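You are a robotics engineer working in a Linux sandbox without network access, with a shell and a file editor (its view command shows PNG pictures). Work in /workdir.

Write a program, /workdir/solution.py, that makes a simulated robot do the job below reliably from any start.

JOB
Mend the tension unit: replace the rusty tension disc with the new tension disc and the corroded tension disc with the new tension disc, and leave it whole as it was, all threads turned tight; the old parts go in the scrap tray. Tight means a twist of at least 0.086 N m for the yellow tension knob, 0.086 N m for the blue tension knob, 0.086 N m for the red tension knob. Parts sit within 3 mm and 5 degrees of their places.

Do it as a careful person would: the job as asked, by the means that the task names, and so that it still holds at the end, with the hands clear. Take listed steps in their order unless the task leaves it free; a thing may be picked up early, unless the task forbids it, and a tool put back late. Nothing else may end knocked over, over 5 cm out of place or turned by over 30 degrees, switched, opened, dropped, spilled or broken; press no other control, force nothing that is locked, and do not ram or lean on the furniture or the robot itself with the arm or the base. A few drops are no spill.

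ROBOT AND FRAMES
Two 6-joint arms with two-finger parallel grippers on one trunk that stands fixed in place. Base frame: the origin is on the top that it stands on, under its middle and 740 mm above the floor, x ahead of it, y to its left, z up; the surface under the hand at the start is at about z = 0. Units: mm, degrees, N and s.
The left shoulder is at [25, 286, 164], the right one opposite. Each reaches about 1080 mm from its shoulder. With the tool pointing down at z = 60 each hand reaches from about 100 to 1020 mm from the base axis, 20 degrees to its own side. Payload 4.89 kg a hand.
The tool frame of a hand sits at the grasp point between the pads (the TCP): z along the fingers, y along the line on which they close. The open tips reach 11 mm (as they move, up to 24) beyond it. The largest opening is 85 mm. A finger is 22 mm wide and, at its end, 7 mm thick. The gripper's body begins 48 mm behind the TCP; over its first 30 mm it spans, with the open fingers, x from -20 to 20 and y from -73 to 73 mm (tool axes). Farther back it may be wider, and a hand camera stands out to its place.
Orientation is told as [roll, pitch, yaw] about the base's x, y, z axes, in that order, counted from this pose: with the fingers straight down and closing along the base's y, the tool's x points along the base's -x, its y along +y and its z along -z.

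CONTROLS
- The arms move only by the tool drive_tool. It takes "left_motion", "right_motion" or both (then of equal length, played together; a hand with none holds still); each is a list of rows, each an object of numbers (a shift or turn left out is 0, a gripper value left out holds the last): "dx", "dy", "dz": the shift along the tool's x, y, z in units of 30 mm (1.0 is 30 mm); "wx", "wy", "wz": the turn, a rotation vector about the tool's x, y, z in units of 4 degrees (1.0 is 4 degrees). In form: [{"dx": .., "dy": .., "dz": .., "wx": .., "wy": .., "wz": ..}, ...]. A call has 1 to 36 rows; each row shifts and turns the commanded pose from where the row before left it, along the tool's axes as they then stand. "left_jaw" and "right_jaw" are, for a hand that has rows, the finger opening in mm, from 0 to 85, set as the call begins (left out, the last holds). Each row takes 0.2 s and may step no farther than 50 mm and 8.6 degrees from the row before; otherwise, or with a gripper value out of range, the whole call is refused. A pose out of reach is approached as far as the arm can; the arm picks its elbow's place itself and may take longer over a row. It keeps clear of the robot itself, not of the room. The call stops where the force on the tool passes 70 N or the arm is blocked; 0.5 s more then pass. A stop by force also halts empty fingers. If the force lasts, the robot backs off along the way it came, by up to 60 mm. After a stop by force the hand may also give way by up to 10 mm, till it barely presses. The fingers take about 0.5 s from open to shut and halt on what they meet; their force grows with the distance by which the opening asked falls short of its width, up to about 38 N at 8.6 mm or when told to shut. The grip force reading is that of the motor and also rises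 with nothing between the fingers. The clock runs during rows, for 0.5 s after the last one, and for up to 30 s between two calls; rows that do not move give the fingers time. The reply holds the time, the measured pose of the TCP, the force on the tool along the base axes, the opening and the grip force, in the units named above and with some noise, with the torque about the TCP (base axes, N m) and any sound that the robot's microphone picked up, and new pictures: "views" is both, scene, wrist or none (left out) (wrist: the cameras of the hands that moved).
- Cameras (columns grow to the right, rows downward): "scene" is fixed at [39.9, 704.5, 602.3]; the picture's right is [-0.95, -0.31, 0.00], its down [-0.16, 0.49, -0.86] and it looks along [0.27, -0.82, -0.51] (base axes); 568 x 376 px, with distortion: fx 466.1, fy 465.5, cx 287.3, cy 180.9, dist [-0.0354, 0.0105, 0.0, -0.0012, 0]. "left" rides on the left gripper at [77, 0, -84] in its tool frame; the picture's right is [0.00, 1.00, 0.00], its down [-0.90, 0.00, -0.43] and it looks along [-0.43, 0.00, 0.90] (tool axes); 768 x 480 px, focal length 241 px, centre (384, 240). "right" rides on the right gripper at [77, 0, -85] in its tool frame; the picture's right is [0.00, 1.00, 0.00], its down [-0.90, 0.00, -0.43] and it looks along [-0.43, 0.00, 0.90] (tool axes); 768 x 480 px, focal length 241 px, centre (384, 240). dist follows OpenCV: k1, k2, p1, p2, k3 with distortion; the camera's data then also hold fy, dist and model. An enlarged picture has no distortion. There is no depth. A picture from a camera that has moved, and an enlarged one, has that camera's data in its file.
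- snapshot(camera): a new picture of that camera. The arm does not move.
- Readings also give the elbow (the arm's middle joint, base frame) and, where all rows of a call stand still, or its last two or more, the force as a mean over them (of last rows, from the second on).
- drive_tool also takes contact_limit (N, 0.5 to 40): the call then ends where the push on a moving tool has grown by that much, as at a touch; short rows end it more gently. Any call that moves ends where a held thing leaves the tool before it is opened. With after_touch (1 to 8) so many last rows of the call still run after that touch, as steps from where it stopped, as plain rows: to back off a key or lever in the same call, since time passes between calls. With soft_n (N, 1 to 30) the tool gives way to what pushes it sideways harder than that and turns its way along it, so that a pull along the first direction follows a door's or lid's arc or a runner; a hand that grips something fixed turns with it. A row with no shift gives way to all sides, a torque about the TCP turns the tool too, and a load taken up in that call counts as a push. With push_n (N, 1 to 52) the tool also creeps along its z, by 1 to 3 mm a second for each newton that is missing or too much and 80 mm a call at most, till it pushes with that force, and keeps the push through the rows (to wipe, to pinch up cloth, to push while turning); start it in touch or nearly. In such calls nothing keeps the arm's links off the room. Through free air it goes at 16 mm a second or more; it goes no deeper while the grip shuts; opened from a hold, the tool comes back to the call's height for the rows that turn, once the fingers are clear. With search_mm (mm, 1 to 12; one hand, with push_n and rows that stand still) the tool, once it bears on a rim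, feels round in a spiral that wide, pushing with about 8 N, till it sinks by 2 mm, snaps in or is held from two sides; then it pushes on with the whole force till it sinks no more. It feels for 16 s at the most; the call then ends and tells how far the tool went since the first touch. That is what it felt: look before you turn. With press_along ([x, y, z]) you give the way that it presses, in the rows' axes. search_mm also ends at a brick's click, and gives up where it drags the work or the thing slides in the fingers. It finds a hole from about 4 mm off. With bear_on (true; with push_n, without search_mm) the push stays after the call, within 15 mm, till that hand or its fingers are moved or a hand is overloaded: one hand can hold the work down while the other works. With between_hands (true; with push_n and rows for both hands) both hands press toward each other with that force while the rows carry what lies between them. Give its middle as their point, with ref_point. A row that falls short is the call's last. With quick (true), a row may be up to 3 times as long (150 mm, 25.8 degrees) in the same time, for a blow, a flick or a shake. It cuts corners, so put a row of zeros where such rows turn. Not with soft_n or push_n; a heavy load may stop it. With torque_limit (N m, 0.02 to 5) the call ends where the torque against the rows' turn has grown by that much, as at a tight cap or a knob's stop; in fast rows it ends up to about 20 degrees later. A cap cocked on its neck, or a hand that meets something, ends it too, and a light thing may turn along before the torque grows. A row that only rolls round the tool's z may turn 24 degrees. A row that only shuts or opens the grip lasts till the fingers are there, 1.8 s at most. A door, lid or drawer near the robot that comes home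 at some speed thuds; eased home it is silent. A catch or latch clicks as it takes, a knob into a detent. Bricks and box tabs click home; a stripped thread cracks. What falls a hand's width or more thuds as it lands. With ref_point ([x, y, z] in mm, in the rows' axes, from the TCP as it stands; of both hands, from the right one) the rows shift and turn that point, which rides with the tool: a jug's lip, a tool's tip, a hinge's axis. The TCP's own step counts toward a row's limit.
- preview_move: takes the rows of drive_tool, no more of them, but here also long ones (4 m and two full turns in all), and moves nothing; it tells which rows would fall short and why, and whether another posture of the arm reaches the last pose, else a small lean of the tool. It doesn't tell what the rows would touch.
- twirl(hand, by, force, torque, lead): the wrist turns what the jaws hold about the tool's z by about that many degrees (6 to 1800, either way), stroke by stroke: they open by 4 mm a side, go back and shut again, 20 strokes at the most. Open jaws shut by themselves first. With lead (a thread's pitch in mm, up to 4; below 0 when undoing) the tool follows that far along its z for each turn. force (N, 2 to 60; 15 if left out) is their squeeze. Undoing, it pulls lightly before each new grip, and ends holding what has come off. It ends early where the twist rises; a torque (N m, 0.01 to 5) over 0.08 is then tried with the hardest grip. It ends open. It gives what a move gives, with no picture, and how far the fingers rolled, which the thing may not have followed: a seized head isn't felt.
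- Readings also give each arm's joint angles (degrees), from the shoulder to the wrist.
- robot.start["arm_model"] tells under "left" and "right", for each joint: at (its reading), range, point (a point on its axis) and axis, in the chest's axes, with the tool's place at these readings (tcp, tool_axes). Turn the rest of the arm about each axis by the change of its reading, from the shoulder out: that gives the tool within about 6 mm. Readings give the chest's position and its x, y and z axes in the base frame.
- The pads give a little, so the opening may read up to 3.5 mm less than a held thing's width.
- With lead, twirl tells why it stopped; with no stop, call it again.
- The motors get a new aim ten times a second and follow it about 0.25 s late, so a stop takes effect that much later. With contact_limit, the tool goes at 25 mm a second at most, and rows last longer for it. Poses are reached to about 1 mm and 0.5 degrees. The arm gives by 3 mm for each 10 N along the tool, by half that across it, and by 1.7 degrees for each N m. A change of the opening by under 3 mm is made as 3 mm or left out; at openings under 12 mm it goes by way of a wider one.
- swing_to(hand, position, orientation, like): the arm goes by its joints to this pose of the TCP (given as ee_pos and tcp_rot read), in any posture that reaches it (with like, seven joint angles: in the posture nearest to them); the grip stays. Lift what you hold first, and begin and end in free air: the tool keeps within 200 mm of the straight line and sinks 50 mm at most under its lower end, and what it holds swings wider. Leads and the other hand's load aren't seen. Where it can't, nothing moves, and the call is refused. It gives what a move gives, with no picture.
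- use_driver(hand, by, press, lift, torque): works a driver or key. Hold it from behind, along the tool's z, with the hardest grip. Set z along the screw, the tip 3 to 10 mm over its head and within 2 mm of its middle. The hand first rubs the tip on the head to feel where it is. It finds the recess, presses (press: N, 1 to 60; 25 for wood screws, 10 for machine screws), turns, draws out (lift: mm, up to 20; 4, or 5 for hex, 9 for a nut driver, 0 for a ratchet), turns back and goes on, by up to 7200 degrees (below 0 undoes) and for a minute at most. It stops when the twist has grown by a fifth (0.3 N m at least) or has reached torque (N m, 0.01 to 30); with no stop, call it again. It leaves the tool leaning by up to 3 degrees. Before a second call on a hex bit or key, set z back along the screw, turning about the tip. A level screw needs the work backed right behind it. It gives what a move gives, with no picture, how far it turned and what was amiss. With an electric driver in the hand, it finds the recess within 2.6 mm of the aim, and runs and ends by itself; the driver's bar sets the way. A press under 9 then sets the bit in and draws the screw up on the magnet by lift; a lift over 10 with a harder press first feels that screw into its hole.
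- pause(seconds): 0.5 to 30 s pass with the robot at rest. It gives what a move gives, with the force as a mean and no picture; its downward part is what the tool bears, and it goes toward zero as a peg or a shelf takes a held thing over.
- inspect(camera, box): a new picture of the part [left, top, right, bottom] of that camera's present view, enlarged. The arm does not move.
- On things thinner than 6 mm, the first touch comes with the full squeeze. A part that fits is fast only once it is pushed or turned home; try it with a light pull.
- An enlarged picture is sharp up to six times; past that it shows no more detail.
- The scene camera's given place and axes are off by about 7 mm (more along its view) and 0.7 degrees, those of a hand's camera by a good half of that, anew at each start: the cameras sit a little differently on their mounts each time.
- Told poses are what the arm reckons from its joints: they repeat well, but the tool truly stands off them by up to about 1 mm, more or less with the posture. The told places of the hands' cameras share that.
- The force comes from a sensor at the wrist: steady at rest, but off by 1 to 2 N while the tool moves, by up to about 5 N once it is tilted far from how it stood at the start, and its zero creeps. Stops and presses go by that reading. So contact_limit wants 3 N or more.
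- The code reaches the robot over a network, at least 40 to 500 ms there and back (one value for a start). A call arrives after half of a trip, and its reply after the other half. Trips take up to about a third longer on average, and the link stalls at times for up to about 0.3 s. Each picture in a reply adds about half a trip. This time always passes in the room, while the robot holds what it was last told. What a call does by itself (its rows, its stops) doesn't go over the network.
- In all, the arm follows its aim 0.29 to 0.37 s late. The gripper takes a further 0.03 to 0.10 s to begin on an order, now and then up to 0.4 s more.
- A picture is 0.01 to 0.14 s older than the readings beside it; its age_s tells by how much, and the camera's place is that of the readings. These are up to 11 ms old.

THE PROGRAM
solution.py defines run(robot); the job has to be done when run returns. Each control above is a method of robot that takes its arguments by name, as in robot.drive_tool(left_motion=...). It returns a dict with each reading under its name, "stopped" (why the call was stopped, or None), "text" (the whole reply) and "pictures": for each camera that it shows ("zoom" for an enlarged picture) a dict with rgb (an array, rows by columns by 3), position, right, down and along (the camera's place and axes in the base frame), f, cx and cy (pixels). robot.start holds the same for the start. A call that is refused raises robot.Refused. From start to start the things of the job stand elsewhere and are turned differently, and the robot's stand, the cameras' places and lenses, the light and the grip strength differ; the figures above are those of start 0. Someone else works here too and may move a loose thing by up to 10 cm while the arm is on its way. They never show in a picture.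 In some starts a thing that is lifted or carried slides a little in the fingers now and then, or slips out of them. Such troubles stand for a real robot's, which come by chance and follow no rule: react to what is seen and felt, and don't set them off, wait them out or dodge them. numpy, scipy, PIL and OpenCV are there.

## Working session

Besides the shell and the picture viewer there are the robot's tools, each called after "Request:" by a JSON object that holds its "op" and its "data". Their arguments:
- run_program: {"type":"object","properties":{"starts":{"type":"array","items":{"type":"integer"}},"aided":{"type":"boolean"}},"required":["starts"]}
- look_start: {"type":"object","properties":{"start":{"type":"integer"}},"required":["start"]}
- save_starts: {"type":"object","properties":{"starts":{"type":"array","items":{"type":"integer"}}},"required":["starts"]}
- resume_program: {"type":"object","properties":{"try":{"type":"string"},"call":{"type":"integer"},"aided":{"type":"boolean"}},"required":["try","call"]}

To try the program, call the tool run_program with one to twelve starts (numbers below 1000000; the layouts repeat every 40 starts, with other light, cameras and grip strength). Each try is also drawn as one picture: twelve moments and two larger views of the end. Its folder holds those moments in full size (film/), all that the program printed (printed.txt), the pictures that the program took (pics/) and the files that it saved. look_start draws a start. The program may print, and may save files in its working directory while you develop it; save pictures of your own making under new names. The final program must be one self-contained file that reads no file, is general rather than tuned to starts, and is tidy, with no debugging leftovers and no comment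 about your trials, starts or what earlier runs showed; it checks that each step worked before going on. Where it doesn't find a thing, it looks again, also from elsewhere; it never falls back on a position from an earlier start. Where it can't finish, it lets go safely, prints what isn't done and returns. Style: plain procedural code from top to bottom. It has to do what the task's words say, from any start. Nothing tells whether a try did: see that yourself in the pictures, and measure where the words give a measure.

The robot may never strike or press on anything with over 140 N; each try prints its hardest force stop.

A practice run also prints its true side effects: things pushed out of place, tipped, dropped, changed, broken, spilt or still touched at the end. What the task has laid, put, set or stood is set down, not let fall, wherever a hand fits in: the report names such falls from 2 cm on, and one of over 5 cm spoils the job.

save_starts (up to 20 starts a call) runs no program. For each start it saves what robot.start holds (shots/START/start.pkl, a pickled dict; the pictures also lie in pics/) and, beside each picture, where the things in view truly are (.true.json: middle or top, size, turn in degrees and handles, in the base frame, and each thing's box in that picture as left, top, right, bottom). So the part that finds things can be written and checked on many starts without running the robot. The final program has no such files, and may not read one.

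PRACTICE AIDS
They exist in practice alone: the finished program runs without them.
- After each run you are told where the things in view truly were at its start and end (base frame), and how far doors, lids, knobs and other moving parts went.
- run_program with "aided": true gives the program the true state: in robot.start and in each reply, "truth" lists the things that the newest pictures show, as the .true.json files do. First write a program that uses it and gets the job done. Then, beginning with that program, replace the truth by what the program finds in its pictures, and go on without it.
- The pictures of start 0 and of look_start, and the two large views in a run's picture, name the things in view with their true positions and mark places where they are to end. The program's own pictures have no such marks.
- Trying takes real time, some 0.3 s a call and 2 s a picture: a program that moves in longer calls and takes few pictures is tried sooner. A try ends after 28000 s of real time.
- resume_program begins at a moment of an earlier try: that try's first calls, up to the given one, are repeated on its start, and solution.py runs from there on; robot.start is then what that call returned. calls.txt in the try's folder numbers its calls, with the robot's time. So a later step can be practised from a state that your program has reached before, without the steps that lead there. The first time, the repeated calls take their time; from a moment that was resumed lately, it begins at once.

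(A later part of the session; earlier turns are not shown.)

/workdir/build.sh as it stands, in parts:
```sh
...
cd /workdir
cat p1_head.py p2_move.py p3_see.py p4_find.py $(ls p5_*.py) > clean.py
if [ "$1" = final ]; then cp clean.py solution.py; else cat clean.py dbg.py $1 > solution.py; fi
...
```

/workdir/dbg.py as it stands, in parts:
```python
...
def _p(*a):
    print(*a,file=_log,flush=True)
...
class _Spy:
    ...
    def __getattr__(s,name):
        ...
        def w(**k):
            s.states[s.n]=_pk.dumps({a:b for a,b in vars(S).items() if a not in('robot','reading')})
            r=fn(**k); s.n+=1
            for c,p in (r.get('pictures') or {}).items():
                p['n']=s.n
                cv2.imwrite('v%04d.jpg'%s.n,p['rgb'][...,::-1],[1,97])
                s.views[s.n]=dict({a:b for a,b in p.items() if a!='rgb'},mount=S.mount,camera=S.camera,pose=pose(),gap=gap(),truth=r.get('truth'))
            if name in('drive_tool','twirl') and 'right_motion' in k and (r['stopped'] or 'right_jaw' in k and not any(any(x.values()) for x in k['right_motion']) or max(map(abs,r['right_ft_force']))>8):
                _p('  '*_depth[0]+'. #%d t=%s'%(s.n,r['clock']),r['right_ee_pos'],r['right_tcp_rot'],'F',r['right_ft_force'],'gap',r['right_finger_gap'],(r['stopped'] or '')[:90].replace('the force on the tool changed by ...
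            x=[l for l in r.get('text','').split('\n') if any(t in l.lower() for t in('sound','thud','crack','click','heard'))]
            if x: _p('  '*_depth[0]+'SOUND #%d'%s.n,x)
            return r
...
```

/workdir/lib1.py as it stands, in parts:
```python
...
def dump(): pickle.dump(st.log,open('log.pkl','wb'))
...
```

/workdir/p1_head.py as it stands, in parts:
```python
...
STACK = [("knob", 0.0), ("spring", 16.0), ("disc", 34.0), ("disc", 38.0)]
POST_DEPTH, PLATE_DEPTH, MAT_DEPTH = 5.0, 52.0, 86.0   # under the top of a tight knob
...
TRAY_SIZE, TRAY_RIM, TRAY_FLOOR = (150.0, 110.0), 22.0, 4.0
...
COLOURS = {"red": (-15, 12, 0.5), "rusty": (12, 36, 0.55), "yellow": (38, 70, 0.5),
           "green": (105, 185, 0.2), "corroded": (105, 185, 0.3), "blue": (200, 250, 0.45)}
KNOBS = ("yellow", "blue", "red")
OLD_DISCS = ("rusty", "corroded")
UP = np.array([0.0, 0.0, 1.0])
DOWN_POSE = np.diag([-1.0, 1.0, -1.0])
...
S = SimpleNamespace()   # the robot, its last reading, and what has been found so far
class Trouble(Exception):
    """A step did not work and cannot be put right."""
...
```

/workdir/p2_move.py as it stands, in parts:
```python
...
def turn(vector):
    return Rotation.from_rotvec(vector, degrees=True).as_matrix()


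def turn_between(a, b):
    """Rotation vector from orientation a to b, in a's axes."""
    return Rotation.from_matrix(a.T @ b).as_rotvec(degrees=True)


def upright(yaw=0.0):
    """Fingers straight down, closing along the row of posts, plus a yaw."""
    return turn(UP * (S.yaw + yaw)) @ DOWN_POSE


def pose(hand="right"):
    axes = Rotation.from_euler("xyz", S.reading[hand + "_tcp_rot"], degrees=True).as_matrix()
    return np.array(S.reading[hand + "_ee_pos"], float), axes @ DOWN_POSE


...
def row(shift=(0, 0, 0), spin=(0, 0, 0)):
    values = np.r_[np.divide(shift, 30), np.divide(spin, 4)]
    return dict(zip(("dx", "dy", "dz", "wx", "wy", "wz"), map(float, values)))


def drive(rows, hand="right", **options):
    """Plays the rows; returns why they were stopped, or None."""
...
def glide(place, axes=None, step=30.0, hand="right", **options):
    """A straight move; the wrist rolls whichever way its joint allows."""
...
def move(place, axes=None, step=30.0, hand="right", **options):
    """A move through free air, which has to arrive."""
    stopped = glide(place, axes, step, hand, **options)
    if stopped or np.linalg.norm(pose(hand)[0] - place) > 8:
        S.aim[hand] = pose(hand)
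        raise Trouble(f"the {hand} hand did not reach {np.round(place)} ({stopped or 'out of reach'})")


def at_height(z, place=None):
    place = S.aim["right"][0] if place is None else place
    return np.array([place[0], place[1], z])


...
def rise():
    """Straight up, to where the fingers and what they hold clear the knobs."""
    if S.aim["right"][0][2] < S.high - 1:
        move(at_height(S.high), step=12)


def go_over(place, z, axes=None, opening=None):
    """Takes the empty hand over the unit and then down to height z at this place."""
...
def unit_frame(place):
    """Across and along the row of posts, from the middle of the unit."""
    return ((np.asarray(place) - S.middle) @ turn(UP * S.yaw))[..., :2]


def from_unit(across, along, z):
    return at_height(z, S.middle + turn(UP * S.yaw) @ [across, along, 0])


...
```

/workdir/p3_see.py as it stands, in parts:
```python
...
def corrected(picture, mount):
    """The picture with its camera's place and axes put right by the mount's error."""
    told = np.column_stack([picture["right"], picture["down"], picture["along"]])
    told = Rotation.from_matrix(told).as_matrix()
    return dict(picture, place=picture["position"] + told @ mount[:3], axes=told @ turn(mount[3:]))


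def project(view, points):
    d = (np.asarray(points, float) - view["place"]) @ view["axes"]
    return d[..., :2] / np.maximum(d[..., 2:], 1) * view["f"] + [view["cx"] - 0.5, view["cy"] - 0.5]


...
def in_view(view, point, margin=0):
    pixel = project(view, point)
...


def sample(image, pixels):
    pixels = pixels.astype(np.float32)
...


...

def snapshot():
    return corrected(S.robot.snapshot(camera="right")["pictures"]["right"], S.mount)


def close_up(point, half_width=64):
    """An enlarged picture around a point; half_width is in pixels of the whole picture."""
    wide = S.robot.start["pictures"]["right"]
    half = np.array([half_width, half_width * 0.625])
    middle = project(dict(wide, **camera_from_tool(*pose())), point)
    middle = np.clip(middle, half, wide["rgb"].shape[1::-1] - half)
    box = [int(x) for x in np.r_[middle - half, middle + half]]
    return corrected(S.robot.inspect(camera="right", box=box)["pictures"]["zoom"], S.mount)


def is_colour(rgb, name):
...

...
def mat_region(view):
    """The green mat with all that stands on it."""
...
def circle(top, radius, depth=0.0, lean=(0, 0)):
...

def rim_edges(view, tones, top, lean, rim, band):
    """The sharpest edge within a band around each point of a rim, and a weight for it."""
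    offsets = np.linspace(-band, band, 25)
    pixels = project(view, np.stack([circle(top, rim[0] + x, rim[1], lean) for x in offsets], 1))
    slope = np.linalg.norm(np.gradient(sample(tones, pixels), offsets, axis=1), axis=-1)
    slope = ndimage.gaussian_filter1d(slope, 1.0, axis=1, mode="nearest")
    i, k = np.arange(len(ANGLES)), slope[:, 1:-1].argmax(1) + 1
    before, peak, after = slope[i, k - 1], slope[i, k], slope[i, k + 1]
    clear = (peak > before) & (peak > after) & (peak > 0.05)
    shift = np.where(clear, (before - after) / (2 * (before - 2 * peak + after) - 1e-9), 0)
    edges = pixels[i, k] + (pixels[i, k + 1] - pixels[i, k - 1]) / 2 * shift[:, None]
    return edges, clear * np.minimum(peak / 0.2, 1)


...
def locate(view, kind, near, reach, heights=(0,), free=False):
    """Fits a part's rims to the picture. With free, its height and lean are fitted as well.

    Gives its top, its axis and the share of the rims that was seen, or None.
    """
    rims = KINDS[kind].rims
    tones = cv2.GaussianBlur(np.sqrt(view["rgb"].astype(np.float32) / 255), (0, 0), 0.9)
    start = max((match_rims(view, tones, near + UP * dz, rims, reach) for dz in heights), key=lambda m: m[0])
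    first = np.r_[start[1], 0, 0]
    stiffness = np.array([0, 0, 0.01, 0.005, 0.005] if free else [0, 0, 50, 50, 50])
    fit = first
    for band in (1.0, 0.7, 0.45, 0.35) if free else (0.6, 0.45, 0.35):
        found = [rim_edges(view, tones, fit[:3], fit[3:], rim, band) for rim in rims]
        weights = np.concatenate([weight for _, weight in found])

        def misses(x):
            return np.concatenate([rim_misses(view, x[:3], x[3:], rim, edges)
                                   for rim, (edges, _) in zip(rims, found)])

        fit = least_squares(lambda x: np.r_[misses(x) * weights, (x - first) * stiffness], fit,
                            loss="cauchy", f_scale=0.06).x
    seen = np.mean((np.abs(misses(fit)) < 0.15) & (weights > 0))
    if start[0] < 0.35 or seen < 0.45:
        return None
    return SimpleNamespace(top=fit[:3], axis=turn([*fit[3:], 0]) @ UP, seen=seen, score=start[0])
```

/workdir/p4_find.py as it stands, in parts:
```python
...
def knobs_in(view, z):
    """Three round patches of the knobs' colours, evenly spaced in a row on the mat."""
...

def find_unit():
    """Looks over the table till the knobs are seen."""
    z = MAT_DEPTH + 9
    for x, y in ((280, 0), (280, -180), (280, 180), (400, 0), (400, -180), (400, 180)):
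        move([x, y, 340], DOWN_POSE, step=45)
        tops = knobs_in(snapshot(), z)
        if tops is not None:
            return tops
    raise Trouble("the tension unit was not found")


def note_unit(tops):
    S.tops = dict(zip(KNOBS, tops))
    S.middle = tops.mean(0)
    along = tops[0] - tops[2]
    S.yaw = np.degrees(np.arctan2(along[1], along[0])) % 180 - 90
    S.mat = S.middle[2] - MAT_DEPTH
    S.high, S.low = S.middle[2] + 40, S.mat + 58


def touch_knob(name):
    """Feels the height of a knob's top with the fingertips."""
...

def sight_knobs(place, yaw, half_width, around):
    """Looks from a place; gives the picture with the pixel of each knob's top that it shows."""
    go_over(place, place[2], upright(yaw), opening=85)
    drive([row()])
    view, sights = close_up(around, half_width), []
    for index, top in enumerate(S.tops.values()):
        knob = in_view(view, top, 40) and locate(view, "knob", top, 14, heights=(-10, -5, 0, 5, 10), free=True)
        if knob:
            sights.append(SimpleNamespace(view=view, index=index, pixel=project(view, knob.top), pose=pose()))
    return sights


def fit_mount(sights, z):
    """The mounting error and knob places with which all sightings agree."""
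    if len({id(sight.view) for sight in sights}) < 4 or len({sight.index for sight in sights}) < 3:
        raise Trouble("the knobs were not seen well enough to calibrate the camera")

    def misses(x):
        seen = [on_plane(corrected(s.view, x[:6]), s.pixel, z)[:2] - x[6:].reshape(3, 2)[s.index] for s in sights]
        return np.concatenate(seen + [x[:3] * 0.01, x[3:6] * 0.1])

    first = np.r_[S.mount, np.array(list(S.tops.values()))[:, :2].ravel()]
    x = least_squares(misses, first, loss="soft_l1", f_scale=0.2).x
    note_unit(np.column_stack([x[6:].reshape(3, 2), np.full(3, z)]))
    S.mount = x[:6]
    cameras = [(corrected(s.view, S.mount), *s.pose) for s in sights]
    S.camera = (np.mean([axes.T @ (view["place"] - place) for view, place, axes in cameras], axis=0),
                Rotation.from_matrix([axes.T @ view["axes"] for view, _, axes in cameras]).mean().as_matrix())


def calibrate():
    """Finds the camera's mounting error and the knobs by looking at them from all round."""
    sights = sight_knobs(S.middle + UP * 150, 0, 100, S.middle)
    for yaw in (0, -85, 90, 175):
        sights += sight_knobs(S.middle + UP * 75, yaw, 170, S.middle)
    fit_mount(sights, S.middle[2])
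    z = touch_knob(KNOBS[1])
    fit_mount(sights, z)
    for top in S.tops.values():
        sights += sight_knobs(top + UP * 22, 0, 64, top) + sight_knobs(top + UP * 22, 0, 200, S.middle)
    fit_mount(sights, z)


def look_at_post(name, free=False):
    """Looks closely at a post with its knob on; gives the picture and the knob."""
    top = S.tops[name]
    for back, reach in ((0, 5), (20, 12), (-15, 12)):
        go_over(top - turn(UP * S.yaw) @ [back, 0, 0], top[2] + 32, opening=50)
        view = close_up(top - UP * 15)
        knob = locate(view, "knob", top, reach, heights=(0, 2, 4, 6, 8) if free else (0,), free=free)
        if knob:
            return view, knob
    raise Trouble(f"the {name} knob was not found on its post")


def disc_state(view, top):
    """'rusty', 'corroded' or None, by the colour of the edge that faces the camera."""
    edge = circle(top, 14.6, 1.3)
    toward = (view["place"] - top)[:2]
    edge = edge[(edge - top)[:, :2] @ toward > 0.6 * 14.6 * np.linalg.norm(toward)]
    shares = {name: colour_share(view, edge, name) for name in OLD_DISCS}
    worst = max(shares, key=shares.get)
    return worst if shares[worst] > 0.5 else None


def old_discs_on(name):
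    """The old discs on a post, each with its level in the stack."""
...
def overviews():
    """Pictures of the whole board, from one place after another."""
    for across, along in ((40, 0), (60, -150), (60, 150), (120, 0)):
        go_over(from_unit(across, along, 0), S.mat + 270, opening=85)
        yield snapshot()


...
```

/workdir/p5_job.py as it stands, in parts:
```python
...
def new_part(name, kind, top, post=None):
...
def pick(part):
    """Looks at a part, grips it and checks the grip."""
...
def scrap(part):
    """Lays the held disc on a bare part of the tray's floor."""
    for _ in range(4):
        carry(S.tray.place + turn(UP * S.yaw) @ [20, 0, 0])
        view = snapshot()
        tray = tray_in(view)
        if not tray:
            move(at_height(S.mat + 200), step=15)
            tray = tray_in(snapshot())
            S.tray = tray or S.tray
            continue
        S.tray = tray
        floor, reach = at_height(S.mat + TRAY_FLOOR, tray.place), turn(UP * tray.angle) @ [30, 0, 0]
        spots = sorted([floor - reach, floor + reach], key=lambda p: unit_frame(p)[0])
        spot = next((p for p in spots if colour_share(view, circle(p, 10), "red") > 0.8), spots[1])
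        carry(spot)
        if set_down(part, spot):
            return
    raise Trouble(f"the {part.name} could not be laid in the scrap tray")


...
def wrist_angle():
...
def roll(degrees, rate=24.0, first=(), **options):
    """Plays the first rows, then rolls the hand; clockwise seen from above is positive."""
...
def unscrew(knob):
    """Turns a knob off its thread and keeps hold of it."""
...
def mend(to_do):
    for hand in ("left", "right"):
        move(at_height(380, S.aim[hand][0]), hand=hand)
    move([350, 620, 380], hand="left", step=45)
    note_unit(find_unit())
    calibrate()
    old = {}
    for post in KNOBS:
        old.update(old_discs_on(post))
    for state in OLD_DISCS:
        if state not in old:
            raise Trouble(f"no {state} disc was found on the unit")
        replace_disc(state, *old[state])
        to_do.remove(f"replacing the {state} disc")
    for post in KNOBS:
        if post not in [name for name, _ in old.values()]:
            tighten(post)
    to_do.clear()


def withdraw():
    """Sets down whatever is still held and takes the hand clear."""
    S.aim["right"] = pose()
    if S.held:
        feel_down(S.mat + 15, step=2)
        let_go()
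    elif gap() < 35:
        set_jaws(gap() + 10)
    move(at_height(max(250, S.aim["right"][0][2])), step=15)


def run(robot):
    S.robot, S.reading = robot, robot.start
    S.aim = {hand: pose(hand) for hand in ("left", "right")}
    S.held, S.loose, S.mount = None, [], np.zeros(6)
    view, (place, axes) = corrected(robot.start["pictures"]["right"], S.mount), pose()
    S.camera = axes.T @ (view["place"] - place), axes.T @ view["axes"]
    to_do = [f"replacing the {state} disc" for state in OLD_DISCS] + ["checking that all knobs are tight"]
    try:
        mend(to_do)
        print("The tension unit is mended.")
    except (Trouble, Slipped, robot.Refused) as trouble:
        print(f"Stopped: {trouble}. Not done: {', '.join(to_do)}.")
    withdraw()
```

```bash
cd /workdir && python3 - <<'E'
def sub(f,a,b,n=1):
    s=open(f).read(); assert a in s,(f,a); open(f,'w').write(s.replace(a,b) if n==0 else s.replace(a,b,n))
sub('p1_head.py','''"corroded": (105, 185, 0.3)''','''"corroded": (120, 185, 0.22)''')
sub('p1_head.py','''KNOBS = (''','''MAT_COLOUR = np.array([67.0, 118.0, 96.0])             # in white light
KNOBS = (''')
sub('p2_move.py','''    if stopped or np.linalg.norm(pose(hand)[0] - place) > 8:
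        S.aim[hand] = pose(hand)
''','''    now, now_axes = pose(hand)
    if stopped or np.linalg.norm(now - place) > 8 or np.linalg.norm(turn_between(now_axes, S.aim[hand][1])) > 4:
        S.aim[hand] = now, now_axes
''')
sub('p3_see.py','''def snapshot():
    return corrected(S.robot.snapshot(camera="right")["pictures"]["right"], S.mount)
''','''def developed(picture):
    """The picture without the light's colour cast, and with its camera's true place."""
    return corrected(dict(picture, rgb=np.uint8(np.minimum(picture["rgb"] * S.gain, 255))), S.mount)


def snapshot():
    return developed(S.robot.snapshot(camera="right")["pictures"]["right"])
''')
sub('p3_see.py','''corrected(S.robot.inspect(camera="right", box=box)["pictures"]["zoom"], S.mount)''','''developed(S.robot.inspect(camera="right", box=box)["pictures"]["zoom"])''')
sub('p3_see.py','''    offsets = np.linspace(-band, band, 25)
''','''    offsets = np.linspace(-band, band, 25) * coarseness(view, top)
''')
sub('p3_see.py','''    slope = np.linalg.norm(np.gradient(sample(tones, pixels), offsets, axis=1), axis=-1)
''','''    slope = np.linalg.norm(np.gradient(sample(tones, pixels), band / 12, axis=1), axis=-1)
''')
sub('p3_see.py','''def rim_edges(''','''def coarseness(view, point):
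    """How much coarser the picture is at this point than a tenth of a millimetre a pixel."""
    return max(1.0, 10 * np.linalg.norm(point - view["place"]) / view["f"])


def rim_edges(''')
sub('p3_see.py','''loss="cauchy", f_scale=0.06).x
    seen = np.mean((np.abs(misses(fit)) < 0.15) & (weights > 0))
    if start[0] < 0.35 or seen < 0.45:''','''loss="cauchy", f_scale=0.06 * coarseness(view, near)).x
    seen = np.mean((np.abs(misses(fit)) < 0.15 * coarseness(view, near)) & (weights > 0))
    if start[0] < 0.45 or seen < 0.4:''')
s=open('p4_find.py').read()
a=s.index('def find_unit():'); b=s.index('def note_unit(')
s=s[:a]+'''def find_unit():
    """Looks over the table till the knobs are seen; takes the light's colour from the mat."""
    z = MAT_DEPTH + 9
    for x, y in ((300, 0), (300, -180), (300, 160), (400, 0), (400, -180), (400, 160)):
        move([x, y, 270], DOWN_POSE, step=45)
        view = snapshot()
        green = view["rgb"][mat_region(view) & is_colour(view["rgb"], "green")]
        if len(green) > 5000:
            gain = S.gain * MAT_COLOUR / np.median(green, axis=0)
            S.gain = gain / gain.min()
            tops = knobs_in(snapshot(), z)
            if tops is not None:
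                return tops
    raise Trouble("the tension unit was not found")


'''+s[b:]
a=s.index('def sight_knobs('); b=s.index('def fit_mount(')
s=s[:a]+'''def sight_knobs(place, yaw, reach):
    """Looks at each knob from a place; gives the pictures with the pixel of the knob's top."""
    go_over(place, place[2], upright(yaw), opening=85)
    drive([row()])
    sights = []
    for index, top in enumerate(S.tops.values()):
        view = close_up(top, 64 + reach)
        knob = in_view(view, top, 40) and locate(view, "knob", top, reach, heights=(-10, -5, 0, 5, 10), free=True)
        if knob:
            sights.append(SimpleNamespace(view=view, index=index, pixel=project(view, knob.top), pose=pose()))
    return sights


'''+s[b:]
s=s.replace('''len({id(sight.view) for sight in sights}) < 4 or''','''len(sights) < 7 or''')
a=s.index('    sights = sight_knobs(S.middle + UP * 150'); b=s.index('def look_at_post(')
s=s[:a]+'''    sights = sight_knobs(S.middle + UP * 150, 0, 22)
    for yaw in (0, -85, 90, 170):
        sights += sight_knobs(S.middle + UP * 75, yaw, 22)
    fit_mount(sights, S.middle[2])
    z = touch_knob(KNOBS[1])
    fit_mount(sights, z)
    for top in S.tops.values():
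        sights += sight_knobs(top + UP * 22, 0, 6)
    fit_mount(sights, z)


'''+s[b:]
s=s.replace("edge = circle(top, 14.6, 1.3)","edge = circle(top, 14.8, 1.6)")
s=s.replace('''    for across, along in ((40, 0), (60, -150), (60, 150), (120, 0)):
        go_over(from_unit(across, along, 0), S.mat + 270, opening=85)''','''    for across, along in ((50, 0), (70, -140), (130, 0), (70, 120)):
        go_over(from_unit(across, along, 0), S.mat + 240, opening=85)''')
open('p4_find.py','w').write(s)
sub('p5_job.py','''    move([350, 620, 380], hand="left", step=45)''','''    move([220, 170, 680], hand="left", step=45)''')
sub('p5_job.py','''    for hand in ("left", "right"):
        move(at_height(380, S.aim[hand][0]), hand=hand)
''','')
sub('p5_job.py','''    S.held, S.loose, S.mount = None, [], np.zeros(6)''','''    S.held, S.loose, S.mount, S.gain = None, [], np.zeros(6), np.ones(3)''')
sub('p5_job.py','''        floor, reach = at_height(S.mat + TRAY_FLOOR, tray.place), turn(UP * tray.angle) @ [30, 0, 0]
        spots = sorted([floor - reach, floor + reach], key=lambda p: unit_frame(p)[0])
''','''        floor, away = at_height(S.mat + TRAY_FLOOR, tray.place), turn(UP * tray.angle) @ [1, 0, 0]
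        spots = [floor + away * np.sign(away @ floor) * distance for distance in (34, -4)]
''')
sub('dbg.py',"mount=S.mount,","mount=S.mount,gain=S.gain,")
E
cat > x4.py <<'E'

def known_truth():
    return [t for v in S.robot.views.values() for t in (v['truth'] or []) if 'centre' in t]
def mend(to_do):
    rng=np.random.default_rng(int(abs(S.reading['right_ee_pos'][0])*1000))
    move([220, 170, 680], hand="left", step=45)
    _p('left',S.reading['left_joint angles'])
    note_unit(find_unit())
    calibrate()
    old={}
    for post in KNOBS: old.update(old_discs_on(post))
    cases=[]
    prev=[v['n'] for v in overviews()]
    for post,state in (('yellow','rusty'),('red','corroded')):
        S.tops[post] = look_at_post(post)[1].top
        parts=[new_part(n,k,S.tops[post]-UP*d,post) for n,(k,d) in zip([post+' tension knob','tension spring','tension disc',state+' tension disc'],STACK)]
        unscrew(parts[0])
        for part in parts:
            if S.held is not part: pick(part)
            rise()
            al=unit_frame(S.tops[post])[1]
            across=rng.choice([rng.uniform(8,50),rng.uniform(45,110)],p=[.65,.35])
            along=al+(rng.uniform(-45,45) if across>60 else rng.uniform(-25,25))
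            pitch=rng.choice([0,50]) if part.kind!='disc' and across>60 else 0
            goal=from_unit(across,along,S.high)
            move(goal,turn([0,-pitch,0])@upright(),step=18)
            S.held=None
            glide(goal+[18,0,0],step=9,right_jaw=60.0)
            _p('DROP',part.name,round(across),round(along),pitch)
            before=known_truth()
            now=[v['n'] for v in overviews()]
            new=[t for n in now for t in S.robot.views[n]['truth'] if t['name']==part.name and all(t['name']!=b['name'] or np.abs(np.subtract(t['centre'],b['centre'])).max()>2.5 for b in before)]
            _p('   ->',new[:1])
            hov=[]
            if new:
                c=np.array(new[0]['centre'])
                try:
                    go_over(c+[3,-2,0],S.high,opening=85)
                    for w in (120,0,-120):
                        roll(w-wrist_angle()); hov.append(close_up(c+[3,-2,0])['n'])
                except Trouble as e: _p(e)
            cases.append(dict(name=part.name,kind=part.kind,drop=goal,before=prev,after=now,truth=new[:1],hover=hov,pitch=pitch,S={k:getattr(S,k) for k in('middle','yaw','mat','tops','high','low')}))
            _pk.dump(cases,open('cases.pkl','wb'))
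            prev=now
E
python3 - <<'E'
s=open('/workdir/p5_job.py').read()
s=s.replace('''    move(at_height(max(250, S.aim["right"][0][2])), step=15)''','''    glide(at_height(max(250, S.aim["right"][0][2])), step=15)''')
open('/workdir/p5_job.py','w').write(s)
E
./build.sh x4.py
```

```text
858 clean.py
```

Request:
{"op": "run_program", "data": {"starts": [10,11,1,2,6,20], "aided": true}}

```text
start 10: the program crashed; ended at 252 s after 176 calls; force stops 0; side effects: tn high0 is still touched; picture: runs/019_start10/film.png
truly, at the start (base frame, mm): tension disc middle [320.0, -110.0, 23.0], turned -90.0 degrees; tension disc middle [220.0, 125.0, 59.0], turned -90.0 degrees; tension spring middle [220.0, 125.0, 70.0], turned -90.0 degrees; tension disc middle [220.0, 60.0, 55.0], turned -90.0 degrees; tension disc middle [220.0, 60.0, 59.0], turned -90.0 degrees; tension spring middle [220.0, 60.0, 70.0], turned -90.0 degrees; tension disc middle [320.0, -180.0, 23.0], turned -90.0 degrees; tension disc middle [220.0, -5.0, 59.0], turned -90.0 degrees; tension spring middle [220.0, -5.0, 70.0], turned -90.0 degrees; yellow tension knob middle [220.0, 125.0, 87.0], turned -90.0 degrees; blue tension knob middle [220.0, 60.0, 87.0], turned -90.0 degrees; red tension knob middle [220.0, -5.0, 87.0], turned -90.0 degrees; rusty tension disc middle [220.0, 125.0, 55.0], turned -90.0 degrees; tray top [240.0, 275.0, 13.0], turned 0.0 degrees; tension unit leaflet middle [537.0, 34.0, 133.0], turned -93.0 degrees
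truly, at the end (base frame, mm): tension disc middle [320.0, -110.0, 23.0], turned -90.0 degrees; tension disc middle [220.0, 125.0, 59.0], turned -87.0 degrees; tension spring middle [284.0, 155.0, 18.0], turned -112.0 degrees; tension disc middle [220.0, 60.0, 55.0], turned -90.0 degrees; tension disc middle [220.0, 60.0, 59.0], turned -90.0 degrees; tension spring middle [220.0, 60.0, 70.0], turned -90.0 degrees; tension disc middle [320.0, -180.0, 23.0], turned -90.0 degrees; tension disc middle [220.0, -5.0, 59.0], turned -90.0 degrees; tension spring middle [220.0, -5.0, 70.0], turned -90.0 degrees; yellow tension knob middle [334.0, 145.0, 17.0], turned 121.0 degrees; blue tension knob middle [220.0, 60.0, 87.0], turned -90.0 degrees; red tension knob middle [220.0, -5.0, 87.0], turned -90.0 degrees; rusty tension disc middle [220.0, 125.0, 55.0], turned -90.0 degrees; corroded tension disc middle [220.0, -5.0, 55.0], turned -90.0 degrees; tray top [240.0, 275.0, 13.0], turned 0.0 degrees; tension bracket middle [220.0, 60.0, 50.0], turned -90.0 degrees
Stopped: . Not done: replacing the rusty disc, replacing the corroded disc, checking that all knobs are tight.
Traceback (most recent call last):
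  File "solution.py", line 913, in run
    try: _run(spy)
         ~~~~^^^^^
  File "solution.py", line 858, in run
    withdraw()
    ~~~~~~~~^^
  File "solution.py", line 880, in w
    try: r=fn(*a,**k)
           ~~^^^^^^^^
  File "solution.py", line 839, in withdraw
    feel_down(S.mat + 15, step=2)
    ~~~~~~~~~^^^^^^^^^^^^^^^^^^^^
  File "solution.py", line 135, in feel_down
    return bool(glide(at_height(z), step=step, contact_limit=limit))
                ~~~~~^^^^^^^^^^^^^^^^^^^^^^^^^^^^^^^^^^^^^^^^^^^^^^
  File "solution.py", line 116, in glide
    return drive(rows, hand, **options)
  File "solution.py", line 98, in drive
    raise Slipped
<run_path>.Slipped

start 11: the program crashed; ended at 528 s after 342 calls; force stops 0; side effects: tn corroded is still touched; tn rusty was dropped, not set down; picture: runs/019_start11/film.png
truly, at the start (base frame, mm): tension disc middle [320.0, -160.0, 23.0], turned -90.0 degrees; tension disc middle [220.0, 75.0, 59.0], turned -90.0 degrees; tension spring middle [220.0, 75.0, 70.0], turned -90.0 degrees; tension disc middle [220.0, 10.0, 55.0], turned -90.0 degrees; tension disc middle [220.0, 10.0, 59.0], turned -90.0 degrees; tension spring middle [220.0, 10.0, 70.0], turned -90.0 degrees; tension disc middle [320.0, -230.0, 23.0], turned -90.0 degrees; tension disc middle [220.0, -55.0, 59.0], turned -90.0 degrees; tension spring middle [220.0, -55.0, 70.0], turned -90.0 degrees; yellow tension knob middle [220.0, 75.0, 87.0], turned -90.0 degrees; blue tension knob middle [220.0, 10.0, 87.0], turned -90.0 degrees; red tension knob middle [220.0, -55.0, 87.0], turned -90.0 degrees; tray top [240.0, 225.0, 13.0], turned 0.0 degrees; tension unit leaflet middle [540.0, 30.0, 133.0], turned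 -88.0 degrees
truly, at the end (base frame, mm): tension disc middle [320.0, -160.0, 23.0], turned -90.0 degrees; tension disc middle [314.0, 30.0, 11.0], turned -85.0 degrees; tension disc middle [220.0, 10.0, 55.0], turned -90.0 degrees; tension disc middle [220.0, 10.0, 59.0], turned -90.0 degrees; tension spring middle [220.0, 10.0, 70.0], turned -90.0 degrees; tension disc middle [320.0, -230.0, 23.0], turned -90.0 degrees; tension disc middle [286.0, -46.0, 11.0], turned -90.0 degrees; yellow tension knob middle [346.0, 68.0, 17.0], turned 132.0 degrees; blue tension knob middle [220.0, 10.0, 87.0], turned -90.0 degrees; red tension knob middle [244.0, -66.0, 47.0], turned 143.0 degrees; rusty tension disc middle [251.0, 97.0, 41.0], turned -90.0 degrees; corroded tension disc middle [220.0, -54.0, 55.0], turned -93.0 degrees; tray top [240.0, 225.0, 13.0], turned 0.0 degrees; tension bracket middle [220.0, 10.0, 50.0], turned -90.0 degrees; repair board middle [260.0, 10.0, 15.0], turned -90.0 degrees; scrap tray middle [240.0, 225.0, 20.0], turned 0.0 degrees
Stopped: . Not done: replacing the rusty disc, replacing the corroded disc, checking that all knobs are tight.
Traceback (most recent call last):
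  File "solution.py", line 913, in run
    try: _run(spy)
         ~~~~^^^^^
  File "solution.py", line 858, in run
    withdraw()
    ~~~~~~~~^^
  File "solution.py", line 880, in w
    try: r=fn(*a,**k)
           ~~^^^^^^^^
  File "solution.py", line 839, in withdraw
    feel_down(S.mat + 15, step=2)
    ~~~~~~~~~^^^^^^^^^^^^^^^^^^^^
  File "solution.py", line 135, in feel_down
    return bool(glide(at_height(z), step=step, contact_limit=limit))
                ~~~~~^^^^^^^^^^^^^^^^^^^^^^^^^^^^^^^^^^^^^^^^^^^^^^
  File "solution.py", line 116, in glide
    return drive(rows, hand, **options)
  File "solution.py", line 98, in drive
    raise Slipped
<run_path>.Slipped

start 1: the program ran to its end; ended at 511 s after 345 calls; force stops 0; side effects: tn corroded was dropped, not set down; picture: runs/019_start1/film.png
truly, at the start (base frame, mm): tension disc middle [420.0, -210.0, 23.0], turned -90.0 degrees; tension disc middle [320.0, 25.0, 59.0], turned -90.0 degrees; tension spring middle [320.0, 25.0, 70.0], turned -90.0 degrees; tension disc middle [320.0, -40.0, 55.0], turned -90.0 degrees; tension disc middle [320.0, -40.0, 59.0], turned -90.0 degrees; tension spring middle [320.0, -40.0, 70.0], turned -90.0 degrees; tension disc middle [420.0, -280.0, 23.0], turned -90.0 degrees; tension disc middle [320.0, -105.0, 59.0], turned -90.0 degrees; tension spring middle [320.0, -105.0, 70.0], turned -90.0 degrees; yellow tension knob middle [320.0, 25.0, 87.0], turned -90.0 degrees; blue tension knob middle [320.0, -40.0, 87.0], turned -90.0 degrees; red tension knob middle [320.0, -105.0, 87.0], turned -90.0 degrees; rusty tension disc middle [320.0, 25.0, 55.0], turned -90.0 degrees; corroded tension disc middle [320.0, -105.0, 55.0],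 turned -90.0 degrees; tray top [340.0, 175.0, 13.0], turned 0.0 degrees; tension unit leaflet middle [631.0, 27.0, 133.0], turned -91.0 degrees
truly, at the end (base frame, mm): tension disc middle [420.0, -210.0, 23.0], turned -90.0 degrees; tension disc middle [382.0, 45.0, 11.0], turned -90.0 degrees; tension spring middle [347.0, 32.0, 48.0], turned -91.0 degrees; tension disc middle [320.0, -41.0, 55.0], turned -90.0 degrees; tension disc middle [320.0, -41.0, 59.0], turned -90.0 degrees; tension spring middle [320.0, -41.0, 70.0], turned -90.0 degrees; tension disc middle [420.0, -280.0, 23.0], turned -90.0 degrees; tension disc middle [340.0, -131.0, 41.0], turned -103.0 degrees; tension spring middle [391.0, -66.0, 17.0], turned 152.0 degrees; yellow tension knob middle [426.0, 38.0, 17.0], turned 150.0 degrees; blue tension knob middle [320.0, -41.0, 87.0], turned -90.0 degrees; red tension knob middle [355.0, -191.0, 17.0], turned 116.0 degrees; rusty tension disc middle [339.0, 94.0, 11.0], turned -46.0 degrees; corroded tension disc middle [423.0, -128.0, 11.0], turned -111.0 degrees; tray top [340.0, 175.0, 13.0], turned 0.0 degrees; tension bracket middle [320.0, -41.0, 50.0], turned -90.0 degrees
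The tension unit is mended.

start 2: the program crashed; ended at 322 s after 187 calls; force stops 0; side effects: tn rusty is still touched; picture: runs/019_start2/film.png
truly, at the start (base frame, mm): tension disc middle [420.0, -110.0, 23.0], turned -90.0 degrees; tension disc middle [320.0, 125.0, 59.0], turned -90.0 degrees; tension spring middle [320.0, 125.0, 70.0], turned -90.0 degrees; tension disc middle [320.0, 60.0, 55.0], turned -90.0 degrees; tension disc middle [320.0, 60.0, 59.0], turned -90.0 degrees; tension spring middle [320.0, 60.0, 70.0], turned -90.0 degrees; tension disc middle [420.0, -180.0, 23.0], turned -90.0 degrees; tension disc middle [320.0, -5.0, 59.0], turned -90.0 degrees; tension spring middle [320.0, -5.0, 70.0], turned -90.0 degrees; yellow tension knob middle [320.0, 125.0, 87.0], turned -90.0 degrees; blue tension knob middle [320.0, 60.0, 87.0], turned -90.0 degrees; red tension knob middle [320.0, -5.0, 87.0], turned -90.0 degrees; rusty tension disc middle [320.0, 125.0, 55.0], turned -90.0 degrees; corroded tension disc middle [320.0, -5.0, 55.0], turned -90.0 degrees; tray top [340.0, 275.0, 13.0], turned 0.0 degrees; tension unit leaflet middle [627.0, -17.0, 133.0], turned -87.0 degrees
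truly, at the end (base frame, mm): tension disc middle [420.0, -110.0, 23.0], turned -90.0 degrees; tension disc middle [378.0, 121.0, 11.0], turned -90.0 degrees; tension spring middle [403.0, 108.0, 17.0], turned -87.0 degrees; tension disc middle [320.0, 60.0, 55.0], turned -90.0 degrees; tension disc middle [320.0, 60.0, 59.0], turned -90.0 degrees; tension spring middle [320.0, 60.0, 70.0], turned -90.0 degrees; tension disc middle [420.0, -180.0, 23.0], turned -90.0 degrees; tension disc middle [320.0, -5.0, 59.0], turned -90.0 degrees; tension spring middle [320.0, -5.0, 70.0], turned -90.0 degrees; yellow tension knob middle [345.0, 201.0, 17.0], turned -111.0 degrees; blue tension knob middle [320.0, 60.0, 87.0], turned -90.0 degrees; red tension knob middle [320.0, -5.0, 87.0], turned -90.0 degrees; rusty tension disc middle [320.0, 125.0, 55.0], turned -89.0 degrees; corroded tension disc middle [320.0, -5.0, 55.0], turned -90.0 degrees; tray top [340.0, 275.0, 13.0], turned 0.0 degrees; tension bracket middle [320.0, 60.0, 50.0], turned -90.0 degrees
Stopped: . Not done: replacing the rusty disc, replacing the corroded disc, checking that all knobs are tight.
Traceback (most recent call last):
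  File "solution.py", line 913, in run
    try: _run(spy)
         ~~~~^^^^^
  File "solution.py", line 858, in run
    withdraw()
    ~~~~~~~~^^
  File "solution.py", line 880, in w
    try: r=fn(*a,**k)
           ~~^^^^^^^^
  File "solution.py", line 839, in withdraw
    feel_down(S.mat + 15, step=2)
    ~~~~~~~~~^^^^^^^^^^^^^^^^^^^^
  File "solution.py", line 135, in feel_down
    return bool(glide(at_height(z), step=step, contact_limit=limit))
                ~~~~~^^^^^^^^^^^^^^^^^^^^^^^^^^^^^^^^^^^^^^^^^^^^^^
  File "solution.py", line 116, in glide
    return drive(rows, hand, **options)
  File "solution.py", line 98, in drive
    raise Slipped
<run_path>.Slipped

start 6: the program crashed; ended at 314 s after 200 calls; force stops 0; side effects: tn rusty is still touched; picture: runs/019_start6/film.png
truly, at the start (base frame, mm): tension disc middle [320.0, -160.0, 23.0], turned -90.0 degrees; tension disc middle [220.0, 75.0, 59.0], turned -90.0 degrees; tension spring middle [220.0, 75.0, 70.0], turned -90.0 degrees; tension disc middle [220.0, 10.0, 55.0], turned -90.0 degrees; tension disc middle [220.0, 10.0, 59.0], turned -90.0 degrees; tension spring middle [220.0, 10.0, 70.0], turned -90.0 degrees; tension disc middle [320.0, -230.0, 23.0], turned -90.0 degrees; tension disc middle [220.0, -55.0, 59.0], turned -90.0 degrees; tension spring middle [220.0, -55.0, 70.0], turned -90.0 degrees; yellow tension knob middle [220.0, 75.0, 87.0], turned -90.0 degrees; blue tension knob middle [220.0, 10.0, 87.0], turned -90.0 degrees; red tension knob middle [220.0, -55.0, 87.0], turned -90.0 degrees; rusty tension disc middle [220.0, 75.0, 55.0], turned -90.0 degrees; tray top [240.0, 225.0, 13.0], turned 0.0 degrees; tension unit leaflet middle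 [541.0, 21.0, 133.0], turned -90.0 degrees; scrap tray middle [240.0, 225.0, 20.0], turned 0.0 degrees
truly, at the end (base frame, mm): tension disc middle [320.0, -160.0, 23.0], turned -90.0 degrees; tension disc middle [242.0, 95.0, 41.0], turned -156.0 degrees; tension spring middle [328.0, 68.0, 17.0], turned -91.0 degrees; tension disc middle [220.0, 10.0, 55.0], turned -90.0 degrees; tension disc middle [220.0, 10.0, 59.0], turned -90.0 degrees; tension spring middle [220.0, 10.0, 70.0], turned -90.0 degrees; tension disc middle [320.0, -230.0, 23.0], turned -90.0 degrees; tension disc middle [220.0, -55.0, 59.0], turned -90.0 degrees; tension spring middle [220.0, -55.0, 70.0], turned -90.0 degrees; yellow tension knob middle [235.0, 51.0, 47.0], turned 127.0 degrees; blue tension knob middle [220.0, 10.0, 87.0], turned -90.0 degrees; red tension knob middle [220.0, -55.0, 87.0], turned -90.0 degrees; rusty tension disc middle [219.0, 74.0, 55.0], turned -85.0 degrees; corroded tension disc middle [220.0, -55.0, 55.0], turned -90.0 degrees; tray top [240.0, 225.0, 13.0], turned 0.0 degrees; tension bracket middle [220.0, 10.0, 50.0], turned -90.0 degrees
Stopped: . Not done: replacing the rusty disc, replacing the corroded disc, checking that all knobs are tight.
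Traceback (most recent call last):
  File "solution.py", line 913, in run
    try: _run(spy)
         ~~~~^^^^^
  File "solution.py", line 858, in run
    withdraw()
    ~~~~~~~~^^
  File "solution.py", line 880, in w
    try: r=fn(*a,**k)
           ~~^^^^^^^^
  File "solution.py", line 839, in withdraw
    feel_down(S.mat + 15, step=2)
    ~~~~~~~~~^^^^^^^^^^^^^^^^^^^^
  File "solution.py", line 135, in feel_down
    return bool(glide(at_height(z), step=step, contact_limit=limit))
                ~~~~~^^^^^^^^^^^^^^^^^^^^^^^^^^^^^^^^^^^^^^^^^^^^^^
  File "solution.py", line 116, in glide
    return drive(rows, hand, **options)
  File "solution.py", line 98, in drive
    raise Slipped
<run_path>.Slipped

start 20: the program crashed; ended at 505 s after 354 calls; force stops 0; side effects: tn corroded is still touched; tn rusty was dropped, not set down; picture: runs/019_start20/film.png
truly, at the start (base frame, mm): tension disc middle [370.0, -260.0, 23.0], turned -90.0 degrees; tension disc middle [270.0, -25.0, 59.0], turned -90.0 degrees; tension spring middle [270.0, -25.0, 70.0], turned -90.0 degrees; tension disc middle [270.0, -90.0, 55.0], turned -90.0 degrees; tension disc middle [270.0, -90.0, 59.0], turned -90.0 degrees; tension spring middle [270.0, -90.0, 70.0], turned -90.0 degrees; tension disc middle [370.0, -330.0, 23.0], turned -90.0 degrees; tension disc middle [270.0, -155.0, 59.0], turned -90.0 degrees; tension spring middle [270.0, -155.0, 70.0], turned -90.0 degrees; yellow tension knob middle [270.0, -25.0, 87.0], turned -90.0 degrees; blue tension knob middle [270.0, -90.0, 87.0], turned -90.0 degrees; red tension knob middle [270.0, -155.0, 87.0], turned -90.0 degrees; rusty tension disc middle [270.0, -25.0, 55.0], turned -90.0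 degrees; corroded tension disc middle [270.0, -155.0, 55.0], turned -90.0 degrees; tray top [290.0, 125.0, 13.0], turned 0.0 degrees; tension unit leaflet middle [586.0, -62.0, 133.0], turned -91.0 degrees
truly, at the end (base frame, mm): tension disc middle [370.0, -260.0, 23.0], turned -90.0 degrees; tension disc middle [379.0, -51.0, 11.0], turned 44.0 degrees; tension spring middle [432.0, -19.0, 18.0], turned -60.0 degrees; tension disc middle [271.0, -90.0, 55.0], turned -90.0 degrees; tension disc middle [271.0, -90.0, 59.0], turned -90.0 degrees; tension spring middle [271.0, -90.0, 70.0], turned -90.0 degrees; tension disc middle [370.0, -330.0, 23.0], turned -90.0 degrees; tension disc middle [365.0, -151.0, 11.0], turned -7.0 degrees; tension spring middle [394.0, -158.0, 18.0], turned -100.0 degrees; yellow tension knob middle [321.0, 43.0, 17.0], turned -143.0 degrees; blue tension knob middle [271.0, -90.0, 87.0], turned -90.0 degrees; red tension knob middle [294.0, -174.0, 47.0], turned 144.0 degrees; rusty tension disc middle [334.0, -2.0, 11.0], turned -90.0 degrees; corroded tension disc middle [271.0, -156.0, 55.0], turned -75.0 degrees; tray top [290.0, 126.0, 13.0], turned 0.0 degrees; tension bracket middle [271.0, -90.0, 50.0], turned -90.0 degrees
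Stopped: . Not done: replacing the rusty disc, replacing the corroded disc, checking that all knobs are tight.
Traceback (most recent call last):
  File "solution.py", line 913, in run
    try: _run(spy)
         ~~~~^^^^^
  File "solution.py", line 858, in run
    withdraw()
    ~~~~~~~~^^
  File "solution.py", line 880, in w
    try: r=fn(*a,**k)
           ~~^^^^^^^^
  File "solution.py", line 839, in withdraw
    feel_down(S.mat + 15, step=2)
    ~~~~~~~~~^^^^^^^^^^^^^^^^^^^^
  File "solution.py", line 135, in feel_down
    return bool(glide(at_height(z), step=step, contact_limit=limit))
                ~~~~~^^^^^^^^^^^^^^^^^^^^^^^^^^^^^^^^^^^^^^^^^^^^^^
  File "solution.py", line 116, in glide
    return drive(rows, hand, **options)
  File "solution.py", line 98, in drive
    raise Slipped
<run_path>.Slipped
```

```bash
cd /workdir; ls; cat build.sh; wc -l p*.py; cat p1_head.py
```

```text
build.sh
clean.py
dbg.py
lib0.py
lib1.py
mont.py
mount0.pkl
mount17.pkl
mount23.pkl
mount33.pkl
mount5.pkl
mount9.pkl
p1_head.py
p2_move.py
p3_see.py
p4_find.py
p5_job.py
pics
runs
shots
show_truth.py
solution.py
start0
t_cal.py
t_col.py
t_hand.py
t_prof.py
v
vis.py
x1.py
x2.py
x3.py
x4.py
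#!/bin/bash
cd /workdir
cat p1_head.py p2_move.py p3_see.py p4_find.py $(ls p5_*.py) > clean.py
if [ "$1" = final ]; then cp clean.py solution.py; else cat clean.py dbg.py $1 > solution.py; fi
python3 -c "import ast;ast.parse(open('solution.py').read())" && wc -l clean.py
   54 p1_head.py
  144 p2_move.py
  168 p3_see.py
  176 p4_find.py
  316 p5_job.py
  858 total
"""Mend the tension unit: swap the rusty and the corroded disc for new ones.

The right hand does the work and finds everything with its own camera. For each
old disc it takes off the parts above it and stands them on the mat, lays the old
disc in the scrap tray, fits a new one, rebuilds the stack and tightens the knob.
Lengths are in mm, angles in degrees. A part's place is the middle of its top face.
"""
from types import SimpleNamespace

import cv2
import numpy as np
from scipy import ndimage
from scipy.optimize import least_squares
from scipy.spatial.transform import Rotation

# Parts. rims: the circles seen from above, as (radius, depth under the top face).
# tips: how far under the top face the fingertips reach when they grip.
KINDS = {
    "knob": SimpleNamespace(width=25.0, height=16.0, tips=13.0, rims=[(3.35, 0), (11.5, 0)]),
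    "spring": SimpleNamespace(width=17.0, height=18.0, tips=14.0, rims=[(3.72, 0), (7.0, 0)]),
    "disc": SimpleNamespace(width=30.0, height=4.0, tips=4.0, rims=[(4.08, 0), (14.95, 1.45)]),
}
# The stack on a post, from the top: kind, and depth of its top under that of the tight knob.
STACK = [("knob", 0.0), ("spring", 16.0), ("disc", 34.0), ("disc", 38.0)]
POST_DEPTH, PLATE_DEPTH, MAT_DEPTH = 5.0, 52.0, 86.0   # under the top of a tight knob
POST_SPACING = 65.0
PEG_HEIGHT = 12.0
TRAY_SIZE, TRAY_RIM, TRAY_FLOOR = (150.0, 110.0), 22.0, 4.0
PITCH, THREAD_LENGTH = 1.0, 6.4
TIGHTEN_TO = 0.17                                      # N m, twice the twist that counts as tight
WRIST_RANGE = 160.0                                    # how far the wrist may roll either way
# Colours, as hue range in degrees and least saturation.
COLOURS = {"red": (-15, 12, 0.5), "rusty": (12, 36, 0.55), "yellow": (38, 70, 0.5),
           "green": (105, 185, 0.2), "corroded": (120, 185, 0.22), "blue": (200, 250, 0.45)}
MAT_COLOUR = np.array([67.0, 118.0, 96.0])             # in white light
KNOBS = ("yellow", "blue", "red")
OLD_DISCS = ("rusty", "corroded")

UP = np.array([0.0, 0.0, 1.0])
DOWN_POSE = np.diag([-1.0, 1.0, -1.0])
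ANGLES = np.linspace(0, 2 * np.pi, 96, endpoint=False)
LANE = 75.0        # parts are carried along the unit this far from its posts

S = SimpleNamespace()   # the robot, its last reading, and what has been found so far


class Trouble(Exception):
    """A step did not work and cannot be put right."""


class Slipped(Exception):
    """The part has left the fingers."""
```

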